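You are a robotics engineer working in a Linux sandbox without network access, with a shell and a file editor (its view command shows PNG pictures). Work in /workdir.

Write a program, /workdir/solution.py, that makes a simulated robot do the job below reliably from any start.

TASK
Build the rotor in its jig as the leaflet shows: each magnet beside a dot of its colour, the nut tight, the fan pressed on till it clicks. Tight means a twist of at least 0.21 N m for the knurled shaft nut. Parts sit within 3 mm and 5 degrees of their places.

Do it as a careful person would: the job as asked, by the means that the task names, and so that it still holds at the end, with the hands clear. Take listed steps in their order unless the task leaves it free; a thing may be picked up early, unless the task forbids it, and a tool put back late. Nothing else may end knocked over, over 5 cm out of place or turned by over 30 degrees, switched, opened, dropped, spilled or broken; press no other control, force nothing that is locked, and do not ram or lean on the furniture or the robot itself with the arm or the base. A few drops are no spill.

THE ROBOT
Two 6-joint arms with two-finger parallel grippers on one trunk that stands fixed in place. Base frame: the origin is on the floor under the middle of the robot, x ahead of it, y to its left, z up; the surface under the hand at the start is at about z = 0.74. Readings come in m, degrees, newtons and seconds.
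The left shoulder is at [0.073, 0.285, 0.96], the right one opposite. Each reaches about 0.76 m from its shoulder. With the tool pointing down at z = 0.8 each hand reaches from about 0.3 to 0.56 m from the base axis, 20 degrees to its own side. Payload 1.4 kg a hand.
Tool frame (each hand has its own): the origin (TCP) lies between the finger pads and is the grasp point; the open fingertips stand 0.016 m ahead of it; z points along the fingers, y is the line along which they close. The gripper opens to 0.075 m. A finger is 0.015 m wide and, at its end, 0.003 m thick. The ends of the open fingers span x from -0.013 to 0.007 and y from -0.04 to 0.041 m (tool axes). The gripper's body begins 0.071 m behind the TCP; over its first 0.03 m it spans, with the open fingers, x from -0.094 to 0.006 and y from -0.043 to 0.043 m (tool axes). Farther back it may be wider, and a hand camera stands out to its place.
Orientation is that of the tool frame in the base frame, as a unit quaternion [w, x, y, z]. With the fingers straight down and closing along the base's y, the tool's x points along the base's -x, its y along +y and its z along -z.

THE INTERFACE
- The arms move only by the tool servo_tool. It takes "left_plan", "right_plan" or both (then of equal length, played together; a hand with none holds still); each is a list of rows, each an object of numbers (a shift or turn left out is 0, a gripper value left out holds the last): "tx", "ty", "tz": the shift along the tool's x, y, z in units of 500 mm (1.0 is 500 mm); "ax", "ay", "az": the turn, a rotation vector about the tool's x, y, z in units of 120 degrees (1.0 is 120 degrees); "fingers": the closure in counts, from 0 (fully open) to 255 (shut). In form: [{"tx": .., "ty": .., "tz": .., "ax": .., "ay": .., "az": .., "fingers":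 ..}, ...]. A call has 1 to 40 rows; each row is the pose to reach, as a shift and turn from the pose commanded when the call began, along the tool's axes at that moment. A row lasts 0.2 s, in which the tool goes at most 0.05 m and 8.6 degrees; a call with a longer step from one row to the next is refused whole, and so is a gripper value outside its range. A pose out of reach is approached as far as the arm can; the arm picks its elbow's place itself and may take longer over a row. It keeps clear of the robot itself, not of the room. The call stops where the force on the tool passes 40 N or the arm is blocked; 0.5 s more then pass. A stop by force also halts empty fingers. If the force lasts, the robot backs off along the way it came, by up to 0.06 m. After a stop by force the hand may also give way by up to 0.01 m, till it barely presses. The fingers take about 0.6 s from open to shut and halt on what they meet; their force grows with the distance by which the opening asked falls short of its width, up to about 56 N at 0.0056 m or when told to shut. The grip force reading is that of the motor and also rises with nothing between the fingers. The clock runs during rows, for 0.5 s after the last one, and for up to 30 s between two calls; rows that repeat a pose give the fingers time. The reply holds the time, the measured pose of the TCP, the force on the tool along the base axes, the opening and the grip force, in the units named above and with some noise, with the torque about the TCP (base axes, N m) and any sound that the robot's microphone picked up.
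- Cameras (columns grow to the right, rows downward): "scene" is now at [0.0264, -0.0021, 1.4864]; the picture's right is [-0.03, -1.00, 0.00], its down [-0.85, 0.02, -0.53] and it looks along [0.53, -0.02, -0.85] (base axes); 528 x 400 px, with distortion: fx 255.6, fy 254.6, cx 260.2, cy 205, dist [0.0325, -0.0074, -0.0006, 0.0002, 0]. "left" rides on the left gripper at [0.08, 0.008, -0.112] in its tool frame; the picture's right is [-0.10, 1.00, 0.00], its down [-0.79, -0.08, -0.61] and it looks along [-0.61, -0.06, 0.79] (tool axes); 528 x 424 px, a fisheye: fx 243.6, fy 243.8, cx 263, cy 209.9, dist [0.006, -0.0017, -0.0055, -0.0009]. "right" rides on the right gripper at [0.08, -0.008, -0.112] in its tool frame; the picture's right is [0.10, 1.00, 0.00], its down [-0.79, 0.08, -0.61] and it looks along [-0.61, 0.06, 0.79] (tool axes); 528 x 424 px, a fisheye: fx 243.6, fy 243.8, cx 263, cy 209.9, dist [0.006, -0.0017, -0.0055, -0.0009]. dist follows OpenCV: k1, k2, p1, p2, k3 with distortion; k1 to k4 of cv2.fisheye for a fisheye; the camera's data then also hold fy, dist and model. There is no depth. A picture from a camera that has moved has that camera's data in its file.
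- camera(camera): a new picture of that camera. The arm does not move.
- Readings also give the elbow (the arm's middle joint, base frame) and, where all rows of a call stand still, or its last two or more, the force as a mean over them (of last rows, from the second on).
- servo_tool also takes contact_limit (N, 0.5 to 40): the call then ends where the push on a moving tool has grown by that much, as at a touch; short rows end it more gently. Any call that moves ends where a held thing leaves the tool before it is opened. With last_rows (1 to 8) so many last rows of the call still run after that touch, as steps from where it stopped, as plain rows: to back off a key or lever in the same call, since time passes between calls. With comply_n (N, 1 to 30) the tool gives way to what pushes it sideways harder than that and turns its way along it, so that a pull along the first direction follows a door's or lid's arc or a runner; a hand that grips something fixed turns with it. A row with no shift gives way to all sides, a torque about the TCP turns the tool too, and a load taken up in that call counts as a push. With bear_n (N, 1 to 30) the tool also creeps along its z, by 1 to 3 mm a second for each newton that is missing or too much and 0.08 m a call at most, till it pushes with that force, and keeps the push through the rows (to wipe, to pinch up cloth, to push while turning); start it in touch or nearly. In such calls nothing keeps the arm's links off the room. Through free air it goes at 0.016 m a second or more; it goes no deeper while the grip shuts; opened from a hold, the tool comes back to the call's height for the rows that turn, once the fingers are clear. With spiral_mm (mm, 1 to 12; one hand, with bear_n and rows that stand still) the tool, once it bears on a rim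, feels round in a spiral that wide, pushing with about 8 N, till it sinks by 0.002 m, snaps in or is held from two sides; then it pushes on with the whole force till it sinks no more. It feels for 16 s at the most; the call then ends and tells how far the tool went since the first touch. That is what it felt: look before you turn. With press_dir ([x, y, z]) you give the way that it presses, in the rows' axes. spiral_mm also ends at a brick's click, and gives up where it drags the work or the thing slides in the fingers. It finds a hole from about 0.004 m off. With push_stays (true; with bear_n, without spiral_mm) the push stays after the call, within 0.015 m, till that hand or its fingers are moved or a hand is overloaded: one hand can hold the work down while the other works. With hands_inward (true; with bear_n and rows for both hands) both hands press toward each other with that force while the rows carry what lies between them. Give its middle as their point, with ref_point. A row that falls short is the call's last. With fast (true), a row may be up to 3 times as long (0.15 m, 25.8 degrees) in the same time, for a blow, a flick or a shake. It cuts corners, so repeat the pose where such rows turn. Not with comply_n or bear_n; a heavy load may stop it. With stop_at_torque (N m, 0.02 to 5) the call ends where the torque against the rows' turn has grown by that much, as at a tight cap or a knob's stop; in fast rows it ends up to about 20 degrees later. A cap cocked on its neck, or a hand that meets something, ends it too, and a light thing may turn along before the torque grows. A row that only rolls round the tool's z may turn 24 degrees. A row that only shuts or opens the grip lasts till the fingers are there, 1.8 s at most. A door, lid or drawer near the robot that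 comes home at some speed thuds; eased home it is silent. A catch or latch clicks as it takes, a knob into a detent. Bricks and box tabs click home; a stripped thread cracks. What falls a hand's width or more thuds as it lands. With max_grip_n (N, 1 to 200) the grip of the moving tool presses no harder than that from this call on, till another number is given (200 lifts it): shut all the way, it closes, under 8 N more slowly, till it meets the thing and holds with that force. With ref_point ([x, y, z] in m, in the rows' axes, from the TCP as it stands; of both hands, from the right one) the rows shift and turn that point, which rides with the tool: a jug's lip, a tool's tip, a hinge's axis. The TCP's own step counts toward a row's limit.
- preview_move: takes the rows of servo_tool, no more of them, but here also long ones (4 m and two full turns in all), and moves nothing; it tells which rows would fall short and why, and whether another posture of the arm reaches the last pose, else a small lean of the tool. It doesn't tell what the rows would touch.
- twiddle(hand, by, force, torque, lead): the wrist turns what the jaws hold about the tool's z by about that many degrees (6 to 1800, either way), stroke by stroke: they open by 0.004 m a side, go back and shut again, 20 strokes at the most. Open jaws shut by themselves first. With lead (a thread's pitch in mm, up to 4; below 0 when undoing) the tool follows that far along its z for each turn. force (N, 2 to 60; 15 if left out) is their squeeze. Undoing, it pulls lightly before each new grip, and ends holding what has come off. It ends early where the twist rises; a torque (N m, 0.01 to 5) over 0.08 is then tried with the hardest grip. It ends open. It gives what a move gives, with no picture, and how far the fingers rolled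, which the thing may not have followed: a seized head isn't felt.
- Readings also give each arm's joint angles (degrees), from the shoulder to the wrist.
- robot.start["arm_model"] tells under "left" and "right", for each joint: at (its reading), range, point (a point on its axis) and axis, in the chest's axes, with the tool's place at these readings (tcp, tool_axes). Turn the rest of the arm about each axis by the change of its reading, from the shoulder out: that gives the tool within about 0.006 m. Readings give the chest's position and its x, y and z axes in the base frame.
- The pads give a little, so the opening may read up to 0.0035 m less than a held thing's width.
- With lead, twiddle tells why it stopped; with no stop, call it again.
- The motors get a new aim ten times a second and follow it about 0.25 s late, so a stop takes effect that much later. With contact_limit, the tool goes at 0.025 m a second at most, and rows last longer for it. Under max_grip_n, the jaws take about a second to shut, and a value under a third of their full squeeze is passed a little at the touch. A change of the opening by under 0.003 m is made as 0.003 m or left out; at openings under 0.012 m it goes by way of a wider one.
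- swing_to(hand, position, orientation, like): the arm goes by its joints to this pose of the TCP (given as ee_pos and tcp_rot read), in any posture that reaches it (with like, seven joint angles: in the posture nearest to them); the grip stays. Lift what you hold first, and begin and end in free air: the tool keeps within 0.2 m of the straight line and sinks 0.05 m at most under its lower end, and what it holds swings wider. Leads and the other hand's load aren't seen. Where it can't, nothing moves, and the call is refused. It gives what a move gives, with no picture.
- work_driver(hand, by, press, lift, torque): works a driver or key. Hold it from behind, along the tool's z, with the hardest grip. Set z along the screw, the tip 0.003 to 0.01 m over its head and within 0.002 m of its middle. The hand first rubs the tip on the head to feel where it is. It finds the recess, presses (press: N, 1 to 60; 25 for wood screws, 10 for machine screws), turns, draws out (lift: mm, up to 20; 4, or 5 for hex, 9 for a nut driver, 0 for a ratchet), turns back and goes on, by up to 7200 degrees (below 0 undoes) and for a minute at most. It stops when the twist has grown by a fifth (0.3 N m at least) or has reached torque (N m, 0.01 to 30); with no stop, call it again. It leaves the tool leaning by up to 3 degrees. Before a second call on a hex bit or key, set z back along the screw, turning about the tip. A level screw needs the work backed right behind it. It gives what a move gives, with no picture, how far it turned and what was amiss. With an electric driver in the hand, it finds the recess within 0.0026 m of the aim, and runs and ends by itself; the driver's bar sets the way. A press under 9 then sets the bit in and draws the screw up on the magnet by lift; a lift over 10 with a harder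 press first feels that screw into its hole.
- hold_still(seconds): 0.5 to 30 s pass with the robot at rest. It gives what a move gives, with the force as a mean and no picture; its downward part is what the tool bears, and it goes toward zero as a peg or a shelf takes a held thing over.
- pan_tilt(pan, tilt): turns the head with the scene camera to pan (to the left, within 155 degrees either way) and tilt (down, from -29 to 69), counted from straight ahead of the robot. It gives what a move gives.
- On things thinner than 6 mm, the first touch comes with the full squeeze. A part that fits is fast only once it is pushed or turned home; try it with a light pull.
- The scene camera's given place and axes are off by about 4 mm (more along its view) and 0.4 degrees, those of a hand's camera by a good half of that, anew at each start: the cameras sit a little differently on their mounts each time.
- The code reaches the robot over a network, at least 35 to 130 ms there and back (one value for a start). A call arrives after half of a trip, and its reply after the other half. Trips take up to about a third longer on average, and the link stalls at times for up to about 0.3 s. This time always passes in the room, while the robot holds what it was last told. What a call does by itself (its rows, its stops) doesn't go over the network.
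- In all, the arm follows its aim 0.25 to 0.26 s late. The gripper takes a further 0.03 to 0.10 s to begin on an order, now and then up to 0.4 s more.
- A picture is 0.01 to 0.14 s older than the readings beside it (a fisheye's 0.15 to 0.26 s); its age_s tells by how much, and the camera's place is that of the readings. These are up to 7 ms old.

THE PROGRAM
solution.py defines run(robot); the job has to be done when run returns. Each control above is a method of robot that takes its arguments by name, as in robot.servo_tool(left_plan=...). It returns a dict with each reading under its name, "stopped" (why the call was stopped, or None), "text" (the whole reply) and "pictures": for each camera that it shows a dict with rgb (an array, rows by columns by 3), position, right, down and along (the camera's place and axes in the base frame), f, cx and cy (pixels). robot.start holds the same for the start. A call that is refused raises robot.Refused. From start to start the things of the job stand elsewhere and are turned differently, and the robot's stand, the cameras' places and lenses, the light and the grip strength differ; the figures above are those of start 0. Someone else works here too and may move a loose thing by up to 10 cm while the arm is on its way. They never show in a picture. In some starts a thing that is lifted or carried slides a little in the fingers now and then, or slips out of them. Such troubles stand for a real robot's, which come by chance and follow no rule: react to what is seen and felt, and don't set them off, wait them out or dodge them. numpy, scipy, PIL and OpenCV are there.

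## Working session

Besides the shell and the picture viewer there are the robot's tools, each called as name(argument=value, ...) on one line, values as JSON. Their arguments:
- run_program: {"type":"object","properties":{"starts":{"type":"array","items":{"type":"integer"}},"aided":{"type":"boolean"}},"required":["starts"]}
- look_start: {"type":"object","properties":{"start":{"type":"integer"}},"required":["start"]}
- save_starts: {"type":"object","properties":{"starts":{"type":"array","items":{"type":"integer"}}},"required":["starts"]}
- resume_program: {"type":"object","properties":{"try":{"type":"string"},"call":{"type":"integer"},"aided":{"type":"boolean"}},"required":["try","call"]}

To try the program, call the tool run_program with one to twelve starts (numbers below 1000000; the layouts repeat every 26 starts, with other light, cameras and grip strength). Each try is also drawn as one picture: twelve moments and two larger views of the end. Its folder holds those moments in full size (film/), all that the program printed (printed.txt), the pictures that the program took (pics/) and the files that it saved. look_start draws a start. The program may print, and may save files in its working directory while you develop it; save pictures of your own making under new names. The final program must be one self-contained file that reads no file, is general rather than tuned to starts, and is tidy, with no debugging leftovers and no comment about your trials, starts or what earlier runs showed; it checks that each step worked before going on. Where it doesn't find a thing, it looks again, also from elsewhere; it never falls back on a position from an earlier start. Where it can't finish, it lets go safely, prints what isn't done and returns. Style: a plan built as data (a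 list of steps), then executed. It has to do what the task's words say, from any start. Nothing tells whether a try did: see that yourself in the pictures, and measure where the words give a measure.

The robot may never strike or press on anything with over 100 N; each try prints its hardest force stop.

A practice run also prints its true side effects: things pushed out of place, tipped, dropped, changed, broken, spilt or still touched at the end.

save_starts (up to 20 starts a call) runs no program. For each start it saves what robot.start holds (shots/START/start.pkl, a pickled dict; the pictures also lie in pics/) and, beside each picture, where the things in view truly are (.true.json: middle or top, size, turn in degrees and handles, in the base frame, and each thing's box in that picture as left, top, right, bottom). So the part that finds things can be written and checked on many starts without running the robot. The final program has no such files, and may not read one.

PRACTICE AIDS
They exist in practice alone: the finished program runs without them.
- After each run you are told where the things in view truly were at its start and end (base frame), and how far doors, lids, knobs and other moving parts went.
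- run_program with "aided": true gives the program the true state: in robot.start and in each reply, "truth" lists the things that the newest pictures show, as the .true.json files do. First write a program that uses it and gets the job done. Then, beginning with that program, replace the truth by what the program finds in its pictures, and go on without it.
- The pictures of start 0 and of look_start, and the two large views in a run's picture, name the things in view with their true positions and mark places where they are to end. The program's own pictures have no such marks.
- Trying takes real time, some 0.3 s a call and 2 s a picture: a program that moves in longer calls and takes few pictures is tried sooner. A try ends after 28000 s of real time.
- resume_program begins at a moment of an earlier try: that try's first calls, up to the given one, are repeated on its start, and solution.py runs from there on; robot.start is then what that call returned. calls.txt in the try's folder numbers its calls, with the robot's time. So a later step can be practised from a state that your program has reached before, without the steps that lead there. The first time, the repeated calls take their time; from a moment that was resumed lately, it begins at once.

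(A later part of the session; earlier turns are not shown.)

run_program(starts=[1,13,9], aided=true)

```text
start 1: the program ran to its end; ended at 66 s after 38 calls; force stops 0; side effects: none; picture: runs/038_start1/film.png
truly, at the start (base frame, m): collared shaft middle [0.442, 0.198, 0.797], turned -151.0 degrees; slotted core middle [0.498, 0.067, 0.756], turned -99.0 degrees; brass end ring middle [0.65, -0.15, 0.747], turned 98.0 degrees; red magnet middle [0.45, -0.26, 0.761], turned -112.0 degrees; blue magnet middle [0.432, -0.304, 0.761], turned -112.0 degrees; red magnet middle [0.414, -0.347, 0.761], turned -112.0 degrees; blue magnet middle [0.494, -0.278, 0.761], turned -112.0 degrees; red magnet middle [0.477, -0.322, 0.761], turned -112.0 degrees; blue magnet middle [0.459, -0.365, 0.761], turned -112.0 degrees; knurled shaft nut middle [0.588, -0.253, 0.746], turned 127.0 degrees; cooling fan middle [0.784, -0.278, 0.747], turned 12.0 degrees; magnet holder middle [0.454, -0.313, 0.747], turned -112.0 degrees; shaft holder middle [0.605, 0.04, 0.754], turned -90.0 degrees
truly, at the end (base frame, m): collared shaft middle [0.442, 0.198, 0.797], turned -151.0 degrees; slotted core middle [0.498, 0.067, 0.756], turned -99.0 degrees; brass end ring middle [0.65, -0.15, 0.747], turned 98.0 degrees; red magnet middle [0.45, -0.26, 0.761], turned -112.0 degrees; blue magnet middle [0.432, -0.304, 0.761], turned -112.0 degrees; red magnet middle [0.414, -0.347, 0.761], turned -112.0 degrees; blue magnet middle [0.494, -0.278, 0.761], turned -112.0 degrees; red magnet middle [0.477, -0.322, 0.761], turned -112.0 degrees; blue magnet middle [0.459, -0.365, 0.761], turned -112.0 degrees; knurled shaft nut middle [0.588, -0.253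, 0.746], turned 127.0 degrees; cooling fan middle [0.724, -0.28, 0.747], turned 13.0 degrees; magnet holder middle [0.454, -0.313, 0.747], turned -112.0 degrees; shaft holder middle [0.605, 0.04, 0.754], turned -90.0 degrees; leaflet middle [0.813, 0.009, 0.873], turned -89.0 degrees
#19 done, twist 0.00 t 32.4

start 13: the program ran to its end; ended at 147 s after 85 calls; force stops 0; side effects: none; picture: runs/038_start13/film.png
truly, at the start (base frame, m): collared shaft middle [0.657, -0.08, 0.797], turned 97.0 degrees; slotted core middle [0.521, 0.259, 0.756], turned 20.0 degrees; brass end ring middle [0.408, 0.067, 0.747], turned -162.0 degrees; red magnet middle [0.427, -0.119, 0.761], turned -66.0 degrees; blue magnet middle [0.446, -0.162, 0.761], turned -66.0 degrees; red magnet middle [0.465, -0.205, 0.761], turned -66.0 degrees; blue magnet middle [0.471, -0.1, 0.761], turned -66.0 degrees; red magnet middle [0.49, -0.143, 0.761], turned -66.0 degrees; blue magnet middle [0.509, -0.186, 0.761], turned -66.0 degrees; knurled shaft nut middle [0.587, -0.117, 0.746], turned 19.0 degrees; cooling fan middle [0.654, -0.225, 0.747], turned 28.0 degrees; magnet holder middle [0.468, -0.152, 0.747], turned -66.0 degrees; shaft holder middle [0.605, 0.14, 0.754], turned -90.0 degrees
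truly, at the end (base frame, m): collared shaft middle [0.657, -0.08, 0.797], turned 97.0 degrees; slotted core middle [0.427, 0.27, 0.768], turned -24.0 degrees; brass end ring middle [0.408, 0.067, 0.747], turned -162.0 degrees; red magnet middle [0.427, -0.119, 0.761], turned -66.0 degrees; blue magnet middle [0.446, -0.162, 0.761], turned -66.0 degrees; red magnet middle [0.465, -0.205, 0.761], turned -66.0 degrees; blue magnet middle [0.471, -0.1, 0.761], turned -66.0 degrees; red magnet middle [0.49, -0.143, 0.761], turned -66.0 degrees; blue magnet middle [0.509, -0.186, 0.761], turned -66.0 degrees; knurled shaft nut middle [0.587, -0.117, 0.746], turned 19.0 degrees; cooling fan middle [0.654, -0.225, 0.747], turned 28.0 degrees
#19 done, twist 0.00 t 33.9
#21 Traceback (most recent call last):
  File "solution.py", line 1931, in run
    topple(job, thing, ON_RIM[kind])
    ~~~~~~^^^^^^^^^^^^^^^^^^^^^^^^^^
  File "solution.py", line 1917, in topple
    arm = job.pick(thing, hold)
  File "solution.py", line 1430, in pick
    arm = self.arms[hold.hand]
          ~~~~~~~~~^^^^^^^^^^^
KeyError: None

#80 Traceback (most recent call last):
  File "solution.py", line 1932, in run
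    if kind != 'nut': topple(job, thing, OVERTURNED[kind])
                      ~~~~~~^^^^^^^^^^^^^^^^^^^^^^^^^^^^^^
  File "solution.py", line 1917, in topple
    arm = job.pick(thing, hold)
  File "solution.py", line 1430, in pick
    arm = self.arms[hold.hand]
          ~~~~~~~~~^^^^^^^^^^^
KeyError: None

#83 Traceback (most recent call last):
  File "solution.py", line 1931, in run
    topple(job, thing, ON_RIM[kind])
    ~~~~~~^^^^^^^^^^^^^^^^^^^^^^^^^^
  File "solution.py", line 1917, in topple
    arm = job.pick(thing, hold)
  File "solution.py", line 1430, in pick
    arm = self.arms[hold.hand]
          ~~~~~~~~~^^^^^^^^^^^
KeyError: None

start 9: the program ran to its end; ended at 93 s after 32 calls; force stops 0; side effects: none; picture: runs/038_start9/film.png
truly, at the start (base frame, m): collared shaft middle [0.519, 0.345, 0.797], turned -77.0 degrees; slotted core middle [0.424, 0.107, 0.756], turned -126.0 degrees; brass end ring middle [0.643, 0.009, 0.747], turned -53.0 degrees; red magnet middle [0.394, -0.132, 0.761], turned -84.0 degrees; blue magnet middle [0.399, -0.179, 0.761], turned -84.0 degrees; red magnet middle [0.404, -0.225, 0.761], turned -84.0 degrees; blue magnet middle [0.442, -0.127, 0.761], turned -84.0 degrees; red magnet middle [0.447, -0.174, 0.761], turned -84.0 degrees; blue magnet middle [0.452, -0.22, 0.761], turned -84.0 degrees; knurled shaft nut middle [0.51, -0.173, 0.746], turned -123.0 degrees; cooling fan middle [0.57, -0.314, 0.747], turned 54.0 degrees; shaft holder middle [0.605, 0.14, 0.754], turned -90.0 degrees; magnet holder middle [0.423, -0.176, 0.747], turned -84.0 degrees
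truly, at the end (base frame, m): collared shaft middle [0.519, 0.345, 0.797], turned -77.0 degrees; slotted core middle [0.424, 0.107, 0.756], turned -126.0 degrees; brass end ring middle [0.643, 0.009, 0.747], turned -53.0 degrees; red magnet middle [0.394, -0.132, 0.761], turned -84.0 degrees; blue magnet middle [0.399, -0.179, 0.761], turned -84.0 degrees; red magnet middle [0.404, -0.225, 0.761], turned -84.0 degrees; blue magnet middle [0.442, -0.127, 0.761], turned -84.0 degrees; red magnet middle [0.447, -0.174, 0.761], turned -84.0 degrees; blue magnet middle [0.452, -0.22, 0.761], turned -84.0 degrees; knurled shaft nut middle [0.51, -0.173, 0.746], turned -123.0 degrees; cooling fan middle [0.57, -0.314, 0.747], turned 54.0 degrees; magnet holder middle [0.423, -0.176, 0.747], turned -84.0 degrees
#18 done, twist 0.00 t 29.6
#20 Traceback (most recent call last):
  File "solution.py", line 1931, in run
    topple(job, thing, ON_RIM[kind])
    ~~~~~~^^^^^^^^^^^^^^^^^^^^^^^^^^
  File "solution.py", line 1917, in topple
    arm = job.pick(thing, hold)
  File "solution.py", line 1430, in pick
    arm = self.arms[hold.hand]
          ~~~~~~~~~^^^^^^^^^^^
KeyError: None

#27 Traceback (most recent call last):
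  File "solution.py", line 1931, in run
    topple(job, thing, ON_RIM[kind])
    ~~~~~~^^^^^^^^^^^^^^^^^^^^^^^^^^
  File "solution.py", line 1917, in topple
    arm = job.pick(thing, hold)
  File "solution.py", line 1430, in pick
    arm = self.arms[hold.hand]
          ~~~~~~~~~^^^^^^^^^^^
KeyError: None

#30 Traceback (most recent call last):
  File "solution.py", line 1931, in run
    topple(job, thing, ON_RIM[kind])
    ~~~~~~^^^^^^^^^^^^^^^^^^^^^^^^^^
  File "solution.py", line 1917, in topple
    arm = job.pick(thing, hold)
  File "solution.py", line 1430, in pick
    arm = self.arms[hold.hand]
          ~~~~~~~~~^^^^^^^^^^^
KeyError: None
```

```bash
cd /workdir && wc -l src/*.py && cat src/a_geom.py src/b_vision.py
```

```text
  308 src/a_geom.py
  142 src/b_vision.py
  225 src/c_world.py
  136 src/d_find.py
  151 src/e_arm.py
  191 src/f_plan.py
  176 src/g_bench.py
  271 src/h_hands.py
  201 src/i_job.py
 1801 total
import copy
import time
from collections import namedtuple

import cv2
import numpy as np
from scipy.linalg import block_diag
from scipy.optimize import linear_sum_assignment
from scipy.spatial import ConvexHull
from scipy.spatial.transform import Rotation
from scipy.stats import siegelslopes

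MM = 0.001
DEG = np.pi / 180
TABLE = 0.74
UP = np.array([0.0, 0.0, 1.0])
HANDS = ("left", "right")


# ---------------------------------------------------------------- poses

def unit(v):
    return v / (np.linalg.norm(v, axis=-1, keepdims=True) + 1e-12)


def wrap(angle):
    return (angle + np.pi) % (2 * np.pi) - np.pi


def turn(vector):
    return Rotation.from_rotvec(vector).as_matrix()


def pose(position, rotation=None):
    out = np.eye(4)
    out[:3, 3] = position
    if rotation is not None:
        out[:3, :3] = rotation
    return out


def upright(x, y, z, yaw=0.0):
    return pose([x, y, z], turn(UP * yaw))


def inverse(T):
    return pose(-T[:3, 3] @ T[:3, :3], T[:3, :3].T)


def carry(T, points):
    return points @ T[:3, :3].T + T[:3, 3]


def nudged(T, step):
    """T shifted by step[:3] and turned about its own origin by step[3:], in the outer axes."""
    return pose(T[:3, 3] + step[:3], turn(step[3:]) @ T[:3, :3])


def shifted(T, shift):
    out = T.copy()
    out[..., :3, 3] += shift
    return out


def gap(T, goal):
    """The step with which nudged() takes T to goal."""
    return np.r_[goal[:3, 3] - T[:3, 3], Rotation.from_matrix(goal[:3, :3] @ T[:3, :3].T).as_rotvec()]


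def swung(T, centre, angle):
    """T turned about the vertical through centre."""
    R = turn(UP * angle)
    return pose(centre + R @ (T[:3, 3] - centre), R @ T[:3, :3])


def yaw_of(T):
    return np.arctan2(T[1, 0] - T[0, 1], T[0, 0] + T[1, 1])


def tilt_of(T):
    return np.arccos(np.clip(T[2, 2], -1, 1))


def pointing(heading, pitch, roll=0.0):
    """Tool axes: the fingers swung up from straight down by pitch, toward heading."""
    return Rotation.from_euler("ZYZ", [heading, np.pi - pitch, roll]).as_matrix()


# ---------------------------------------------------------------- the arms' geometry

SHOULDER = {"left": np.array([0.06, 0.3, 0.96]), "right": np.array([0.06, -0.3, 0.96])}
SIDE = {"left": 1, "right": -1}
SHOULDER_OUT, UPPER_ARM, FOREARM, ELBOW_SET = 0.02, 0.264, 0.245, 0.06
WRIST, HAND, CRANK = 0.074, 0.1663, 0.044
JOINT_RANGE = DEG * np.array([[-148, 148], [-88, 118], [2, 175], [-88, 88], [2, 178], [-118, 118]])
MOUNT = {"left": pose([0.0795, 0.0078, -0.1117], turn([-0.4962, -0.5476, 1.6017])),
         "right": pose([0.0795, -0.0078, -0.1126], turn([-0.5334, -0.4835, 1.4152]))}


def forward(hand, q):
    """The tool's pose at the joint angles q, with each joint's axis and a point on it."""
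    R, p = np.eye(3), SHOULDER[hand]
    links = [((0, 0, 1), (SHOULDER_OUT, 0, 0), 0), ((0, 1, 0), (0, 0, UPPER_ARM), 0),
             ((0, 1, 0), (FOREARM, 0, ELBOW_SET), np.pi / 2), ((0, 1, 0), (WRIST, 0, 0), 0),
             ((0, 0, -1), (0, 0, 0), np.pi / 2), ((1, 0, 0), (HAND, 0, -CRANK), 0)]
    axes, points = [], []
    for angle, (axis, link, zero) in zip(q, links):
        axes.append(R @ axis)
        points.append(p)
        R = R @ cv2.Rodrigues(np.array(axis, float) * (angle - zero))[0]
        p = p + R @ link
    return pose(p, R @ np.array([[0, 0, 1], [0, 1, 0], [-1, 0, 0]])), np.array(axes), np.array(points)


def joints_for(hand, T, least_bend=0.0):
    """The joint angles for a tool pose or an array of them, and by how much the arm could stretch farther."""
    x, y, z, tcp = np.moveaxis(T[..., :3, :], (-1, -2), (0, 1))
    w = tcp - HAND * z - CRANK * x
    w = [w[i] - SHOULDER[hand][i] for i in range(3)]
    q1 = np.arctan2(w[1], w[0])
    c, s = np.cos(q1), np.sin(q1)
    dip = np.arctan2(-z[2], z[0] * c + z[1] * s)
    q5 = np.pi / 2 - np.arcsin(np.clip(z[1] * c - z[0] * s, -1, 1))
    under = -np.array([np.sin(dip) * c, np.sin(dip) * s, np.cos(dip)])
    out, high = np.hypot(w[0], w[1]) - SHOULDER_OUT - WRIST * np.cos(dip), w[2] + WRIST * np.sin(dip)
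    fore, span = np.hypot(FOREARM, ELBOW_SET), np.hypot(out, high)
    bend = np.arccos(np.clip((span ** 2 - UPPER_ARM ** 2 - fore ** 2) / (2 * UPPER_ARM * fore), -1, np.cos(least_bend)))
    q2 = np.arctan2(out, high) - np.arctan2(fore * np.sin(bend), UPPER_ARM + fore * np.cos(bend))
    q3 = bend + np.arctan2(ELBOW_SET, FOREARM)
    q6 = np.arctan2(-(y * under).sum(0), (x * under).sum(0))
    return np.stack([q1, q2, q3, dip + np.pi / 2 - q2 - q3, q5, q6], -1), UPPER_ARM + fore - span


def ease_of_reach(hand, T):
    """Room to the nearest limit of the arm, in mm of stretch or degrees of a joint."""
    q, slack = joints_for(hand, T)
    return np.minimum(slack / MM, np.minimum(q - JOINT_RANGE[:, 0], JOINT_RANGE[:, 1] - q).min(-1) / DEG)


# ---------------------------------------------------------------- shapes, given in mm

COLOURS = {
    "table": (42, 80, 60), "plate": (58, 60, 62), "plate side": (24, 28, 28), "brass": (142, 114, 42),
    "brass side": (62, 52, 14), "white": (215, 210, 200), "hole": (14, 14, 12), "ivory": (192, 184, 166),
    "ivory side": (145, 142, 124), "red": (165, 44, 42), "blue": (46, 66, 140), "iron": (88, 90, 96),
    "iron side": (22, 36, 31), "steel": (115, 119, 122), "steel side": (22, 38, 31), "orange": (175, 70, 30),
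    "thread": (98, 103, 106), "chrome": (28, 56, 42), "finger": (50, 48, 46), "purple": (90, 70, 92),
    "brass hole": (34, 22, 2),
}
COLOUR_INDEX = {name: i for i, name in enumerate(COLOURS)}


def dotted(a, b, step):
    """Points along the line from a to b, with its direction at each."""
    n = int(np.linalg.norm(b - a) / step + 0.6)
    return np.c_[a + np.outer(np.arange(1, n + 1) / (n + 1), b - a), np.tile(unit(b - a), (n, 1))]


class Drum:
    """An upright cylinder; without a side colour it is a painted disc."""

    def __init__(self, radius, low, high, top, side=None, at=(0, 0), outline=True):
        self.radius, self.low, self.high = radius * MM, low * MM, high * MM
        self.at, self.paint, self.outline = np.array(at) * MM, side is None, outline
        self.top, self.side = COLOUR_INDEX[top], COLOUR_INDEX[side or top]
        self.middle = np.r_[self.at, (self.low + self.high) / 2]
        self.bound = np.hypot(self.radius, (self.high - self.low) / 2)

    def raised(self, height):
        other = copy.copy(self)
        other.low, other.high, other.middle = self.low + height, self.high + height, self.middle + UP * height
        return other

    def hit(self, eye, rays):
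        a, b = (self.low - eye[2]) / (rays[:, 2] + 1e-12), (self.high - eye[2]) / (rays[:, 2] + 1e-12)
        o, flat = eye[:2] - self.at, (rays[:, :2] ** 2).sum(1) + 1e-12
        middle = -(rays[:, :2] @ o) / flat
        square = middle ** 2 - (o @ o - self.radius ** 2) / flat
        half = np.sqrt(np.maximum(square, 0))
        near = np.maximum(np.minimum(a, b), middle - half)
        met = (square > 0) & (near > 0) & (near < np.minimum(np.maximum(a, b), middle + half))
        return np.where(met, near, np.inf), np.where(b > middle - half, np.where(b < a, self.top, self.side), self.side)

    def edges(self, eye, step):
        a = np.linspace(0, 2 * np.pi, max(8, int(2 * np.pi * self.radius / step)), endpoint=False)
        rim = self.at + self.radius * np.c_[np.cos(a), np.sin(a)]
        found = [np.c_[rim, 0 * a + z, -np.sin(a), np.cos(a), 0 * a]
                 for z in ([self.high] if self.paint else [self.low, self.high])]
        if not self.paint:
            o = eye[:2] - self.at
            spread = np.arccos(min(1.0, self.radius / np.linalg.norm(o)))
            for angle in np.arctan2(o[1], o[0]) + np.array([spread, -spread]):
                xy = self.at + self.radius * np.array([np.cos(angle), np.sin(angle)])
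                found.append(dotted(np.r_[xy, self.low], np.r_[xy, self.high], step))
        return np.vstack(found)

    def distance(self, points):
        out = np.linalg.norm(points[:, :2] - self.at, axis=1) - self.radius
        over = np.maximum(self.low - points[:, 2], points[:, 2] - self.high)
        return np.hypot(np.maximum(out, 0), np.maximum(over, 0)) + np.minimum(np.maximum(out, over), 0)


class Block:
    """The convex body between two quadrangles; without a side colour it is a painted patch."""

    def __init__(self, corners, top, side=None, outline=True):
        self.corners, self.paint, self.outline = np.array(corners) * MM, side is None, outline
        planes = ConvexHull(self.corners).equations
        self.planes = planes[np.unique(planes.round(6) + 0.0, axis=0, return_index=True)[1]]
        self.colour = np.where(self.planes[:, 2] > 0.9, COLOUR_INDEX[top], COLOUR_INDEX[side or top])
        self.middle = self.corners.mean(0)
        self.bound = np.linalg.norm(self.corners - self.middle, axis=1).max()

    def raised(self, height):
        other = copy.copy(self)
        other.corners, other.middle = self.corners + UP * height, self.middle + UP * height
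        other.planes = np.c_[self.planes[:, :3], self.planes[:, 3] - self.planes[:, 2] * height]
        return other

    def hit(self, eye, rays):
        slope = rays @ self.planes[:, :3].T + 1e-12
        t = -(self.planes[:, :3] @ eye + self.planes[:, 3]) / slope
        entering = np.where(slope < 0, t, -np.inf)
        near = entering.max(1)
        met = (near > 0) & (near < np.where(slope > 0, t, np.inf).min(1))
        return np.where(met, near, np.inf), self.colour[entering.argmax(1)]

    def edges(self, eye, step):
        pairs = [(4 + i, 4 + (i + 1) % 4) for i in range(4)]
        if not self.paint:
            pairs += [(i, (i + 1) % 4) for i in range(4)] + [(i, i + 4) for i in range(4)]
        return np.vstack([dotted(self.corners[a], self.corners[b], step) for a, b in pairs])

    def distance(self, points):
        return (points @ self.planes[:, :3].T + self.planes[:, 3]).max(1)


def box(half, low, high, top, side=None, at=(0, 0), yaw=0.0, outline=True):
    plan = np.array([(1, 1), (-1, 1), (-1, -1), (1, -1)]) * half @ turn(UP * yaw)[:2, :2].T + at
    return Block([(*xy, z) for z in (low, high) for xy in plan], top, side, outline)


def disc(radius, z, colour, at=(0, 0)):
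    return Drum(radius, z, z + 0.02, colour, at=at)


def patch(half, z, colour, at, yaw=0.0):
    return box(half, z, z + 0.04, colour, at=at, yaw=yaw)


def polar(radius, angle):
    return radius * np.array([np.cos(angle), np.sin(angle)])


# ---------------------------------------------------------------- the things; a white mark lies on a thing's -x

KEYED, MAGNETS = ("shaft", "core"), ("red", "blue")
SLOT_RADIUS, DOT_RADIUS = 20.7, 12.6
SLOTS = [np.pi + k * np.pi / 3 for k in range(6)]
POCKETS = [(x, y) for y in (-24, 24) for x in (-47, 0, 47)]
POCKET_FLOOR = 5 * MM


def slot_shape(slot, colour):
    return patch((2.85, 8.55), 32 if colour == "hole" else 32.05, colour, polar(SLOT_RADIUS, SLOTS[slot]), SLOTS[slot])


def core_shapes(dots):
    """The core's body, its six slots, their dots, its bore and its mark."""
    return [Drum(28, 0, 32, "iron", "iron side"), *(slot_shape(slot, "hole") for slot in range(6)),
            *(disc(3.5, 32, colour, polar(DOT_RADIUS, angle)) for angle, colour in zip(SLOTS, dots)),
            disc(6.4, 32, "hole"), patch((1.7, 4), 32, "white", (-7.3, 0))]


def finger_shapes(side):
    """A finger whose pad lies in y = 0, as slices of (z, front x, back x, thickness)."""
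    slices = [(15.6, 5.9, -3.7, 2.8), (7.5, 6.5, -12, 4), (-4.5, 7, -20.7, 5.2), (-18.5, 7.6, -29.3, 8.4),
              (-32.5, 8.2, -46, 14), (-46.5, 8.8, -64, 19), (-60, 10, -94, 27)]
    rings = [[(front, 0, z), (front, side * thick, z), (back, side * thick * 0.6, z), (back, 0, z)]
             for z, front, back, thick in slices]
    return [Block(rings[i + 1] + rings[i], "finger", "finger", outline=i < 4) for i in range(len(rings) - 1)]


SHAPES = {
    "jig": [box((49.8, 60), 0, 10.6, "plate", "plate side"), Drum(21.5, 10.6, 37.5, "brass", "brass side"),
            disc(6.2, 37.5, "brass hole"), patch((7.8, 2.2), 37.5, "white", (-13.2, 0)),
            patch((4.75, 40.7), 10.6, "white", (-37.1, 0))],
    "stand": [box((35, 35), 0, 6.5, "ivory", "ivory side"), Drum(15.7, 6.5, 28, "ivory", "ivory side"),
              disc(6.5, 28, "hole")],
    "holder": [box((72, 42), 0, 4.5, "ivory", "ivory side")]
    + [box((11, 5.5), 4.5, 15, "ivory", "ivory side", at, outline=False) for at in POCKETS],
    "shaft": [Drum(26.7, 32, 36.5, "brass", "brass side"), Drum(6, 0, 32, "chrome", "chrome", outline=False),
              Drum(6, 36.5, 73, "brass", "brass", outline=False), Drum(6, 73, 96, "thread", "thread"),
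              Drum(4.8, 96, 114, "thread", "chrome"), patch((9.8, 2.05), 36.5, "white", (-16.6, 0))],
    "core": core_shapes(["red", "blue"] * 3),
    "red": [box((2.5, 8), 0.3, 31.7, "red", "red")],
    "blue": [box((2.5, 8), 0.3, 31.7, "blue", "blue")],
    "ring": [Drum(27, 0, 3.7, "brass", "brass side"), Drum(14, 3.7, 13, "brass", "brass side"), disc(6.6, 13, "brass hole")],
    "nut": [Drum(14, 0, 12, "steel", "steel side"), disc(6.2, 12, "hole")],
    "fan": [Drum(27, 0, 15, "orange", "orange")],
    "rotor": [],
    "leaflet": [Block([(x + lean, y, z) for lean, z in ((-8, 0), (145, 255))
                       for x, y in ((0, -210), (0, 210), (10, 210), (10, -210))], "white", "white", outline=False)],
}
FINGERS = {side: finger_shapes(side) for side in (1, -1)}
PALM = [box((54, 46), -95, -55, "finger", "finger", (-42, 0), outline=False),
        Drum(32, -220, -95, "finger", "finger", (-44, 0), outline=False)]
CAMERA_ARM = [box((14, 21), -136, -106, "finger", "finger", (86, 0)), box((44, 9), -128, -114, "finger", "finger", (32, 0))]


# ---------------------------------------------------------------- pictures

def features(rgb):
    """Log brightness and two log colour ratios, whose steps don't depend on gain or cast."""
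    mix = np.float32([[0.25, 1, 0.4], [0.35, -1, 0.4], [0.15, 0, -0.8]])
    return np.log(np.asarray(rgb, np.float32) + 14) @ mix


PALETTE = features(list(COLOURS.values()))
HEED = np.array([{"red": (0.15, 1, 0.5), "blue": (0.15, 0.25, 1)}.get(name, (1, 1, 1)) for name in COLOURS])
GAMMA = 1.9


class Picture:
    def __init__(self, data):
        self.rgb = np.asarray(data["rgb"], np.float32)
        self.f, self.scale = data["f"], np.array([data["f"], data.get("fy", data["f"])])
        self.centre, self.dist = np.array([data["cx"], data["cy"]]), np.array(data["dist"], float)
        self.fisheye = data["model"] == "fisheye"
        axes = np.array([data["right"], data["down"], data["along"]], float).T
        self.told = pose(data["position"], Rotation.from_matrix(axes).as_matrix())

    def pixels(self, v):
        """Where directions, given in the camera's axes, fall in the picture."""
        k, x, y, z = self.dist, v[..., 0], v[..., 1], v[..., 2]
        if self.fisheye:
            r = np.hypot(x, y) + 1e-12
            t = np.arctan2(r, z)
            t2 = np.minimum(t * t, 1.5)
            s = t * (1 + t2 * (k[0] + t2 * (k[1] + t2 * (k[2] + t2 * k[3])))) / r
            x, y = x * s, y * s
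        else:
            x, y = x / np.maximum(z, 1e-3), y / np.maximum(z, 1e-3)
            r2 = np.minimum(x * x + y * y, 3.0)
            s = 1 + r2 * (k[0] + r2 * (k[1] + r2 * k[4]))
            x, y = (x * s + 2 * k[2] * x * y + k[3] * (r2 + 2 * x * x),
                    y * s + k[2] * (r2 + 2 * y * y) + 2 * k[3] * x * y)
        return np.stack([x, y], -1) * self.scale + self.centre

    def directions(self, uv):
        n = (np.asarray(uv, float).reshape(-1, 1, 2) - self.centre) / self.scale
        undo = cv2.fisheye.undistortPoints if self.fisheye else cv2.undistortPoints
        n = undo(n, np.eye(3), self.dist)[:, 0]
        return unit(np.c_[n, np.ones(len(n))])

    def holds(self, uv):
        inside = ((uv > 4) & (uv < np.array(self.rgb.shape[1::-1]) - 5)).all(-1)
        return inside & (np.linalg.norm(uv - self.centre, axis=-1) < (1.03 * self.f if self.fisheye else np.inf))

    def sample(self, v, image=None):
        uv = self.pixels(v).astype(np.float32)
        return cv2.remap(self.rgb if image is None else image, uv[..., 0], uv[..., 1], cv2.INTER_LINEAR,
                         borderMode=cv2.BORDER_REPLICATE)


def cast(scene, eye, rays):
    """Depth, colour and owner of what each ray meets in a scene of (shapes, pose) bodies."""
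    depth, colour, owner = np.full(len(rays), np.inf), np.zeros(len(rays), int), np.full(len(rays), -1)
    for k, (shapes, T) in enumerate(scene):
        o, d = (eye - T[:3, 3]) @ T[:3, :3], rays @ T[:3, :3]
        for shape in shapes:
            to = shape.middle - o
            near = np.flatnonzero(to @ to - (d @ to) ** 2 < shape.bound ** 2)
            if len(near):
                t, c = shape.hit(o, d[near])
                first = t < depth[near]
                depth[near[first]], colour[near[first]], owner[near[first]] = t[first], c[first], k
    return depth, colour, owner


class Outline:
    """Points on the edges that a camera should see, with the colour step expected across each."""

    def __init__(self, scene, picture, camera, bodies, spacing=3.5):
        self.picture, self.camera, eye = picture, camera, camera[:3, 3]
        found = [np.zeros((0, 7))]
        for k in bodies:
            shapes, T = scene[k]
            local = (eye - T[:3, 3]) @ T[:3, :3]
            step = np.linalg.norm(local - shapes[0].middle) * spacing / picture.f
            e = np.vstack([shape.edges(local, step) for shape in shapes
                           if shape.outline and (not shape.paint or abs(unit(local - shape.middle)[2]) > 0.22)])
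            found.append(np.c_[carry(T, e[:, :3]), e[:, 3:] @ T[:3, :3].T, np.full(len(e), k)])
        e = np.vstack(found)
        e = e[picture.holds(picture.pixels((e[:, :3] - eye) @ camera[:3, :3]))]
        distance = np.linalg.norm(e[:, :3] - eye, axis=1)
        ray = (e[:, :3] - eye) / distance[:, None]
        normal = unit(np.cross(ray, e[:, 3:6]))
        beside = [unit(ray + s * normal / picture.f) for s in (-1, 0, 1)]
        depth, colour, owner = (a.reshape(3, -1) for a in cast(scene, eye, np.vstack(beside)))
        step = PALETTE[colour[2]] - PALETTE[colour[0]]
        heed = np.minimum(HEED[colour[0]], HEED[colour[2]])
        shown = (depth[1] > distance - 1.2 * MM) & (depth.min(0) > distance - 12 * MM)
        shaded = (e[:, 2] < TABLE + 1.5 * MM) & (heed[:, 0] == 1)
        keep = shown & ~shaded & (np.linalg.norm(step * heed, axis=1) > 0.2)
        heed[:, 0] = np.minimum(heed[:, 0], np.clip(2.2 - 3 * np.linalg.norm(step[:, 1:], axis=1), 0.2, 1))
        self.point, self.body, self.step, self.heed = e[keep, :3], e[keep, 6].astype(int), step[keep], heed[keep]
        self.ray, self.normal, self.distance = ray[keep], normal[keep], distance[keep]
        self.outward = (owner[0, keep] == self.body) * 1.0 - (owner[2, keep] == self.body)

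    def likeness(self, change):
        """How well rows of colour changes resemble each point's expected step; where hues differ, shade hardly counts."""
        step, change = self.step * self.heed, change * self.heed[:, None]
        size = np.linalg.norm(step, axis=1)[:, None]
        way = (step / size)[:, None]
        along = (change * way).sum(-1)
        return np.clip((along - 0.7 * np.linalg.norm(change - along[..., None] * way, axis=-1)) / size, 0, None)

    def measure(self, reach):
        """For each point the offset in pixels to the best edge within reach, and that edge's quality."""
        s = np.arange(-reach - 2, reach + 2.01, 0.5)
        rays = self.ray[:, None] + self.normal[:, None] * (s / self.picture.f)[:, None]
        rgb = self.picture.sample(rays @ self.camera[:3, :3])
        F = features(rgb)
        like = self.likeness(F[:, 4:] - F[:, :-4])
        peak = (like[:, 1:-1] >= like[:, :-2]) & (like[:, 1:-1] > like[:, 2:])
        merit = peak * np.minimum(like[:, 1:-1], 0.6) * np.exp(-0.5 * (s[3:-3] / reach) ** 2)
        row, at = np.arange(len(rgb))[:, None], merit.argmax(1)[:, None] + 3
        light = rgb ** GAMMA
        level = (light * unit(light[row, at + 3] - light[row, at - 3])).sum(-1)
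        slope, window = np.gradient(level, axis=1), np.arange(-2, 3)
        at = np.clip(at - 2 + slope[row, at + window].argmax(1)[:, None], 2, len(s) - 3)
        weight = np.maximum(slope[row, at + window] - 0.3 * slope[row, at], 0) + 1e-6
        return (weight * s[at + window]).sum(1) / weight.sum(1), merit.max(1)

    def scores(self, moves, blur):
        """The mean likeness of the outline after each of several rigid moves in the room."""
        image = cv2.GaussianBlur(features(self.picture.rgb), (0, 0), blur)
        across = self.normal * (self.distance * (0.4 + 1.1 * blur) / self.picture.f)[:, None]
        out = []
        for chunk in np.array_split(moves, len(moves) // 500 + 1):
            M = inverse(self.camera) @ chunk
            a, b = (self.picture.sample(np.tensordot(p, M[:, :3, :3], (1, 2)) + M[:, :3, 3], image)
                    for p in (self.point - across, self.point + across))
            out.append(np.minimum(self.likeness(b - a), 0.4).mean(0))
        return np.concatenate(out) / 0.4

    def lever(self, centre):
        """Pixels by which the points move across their edges per step of a body turning about centre."""
        return np.c_[self.normal, np.cross(self.point - centre, self.normal)] * (self.picture.f / self.distance)[:, None]
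```

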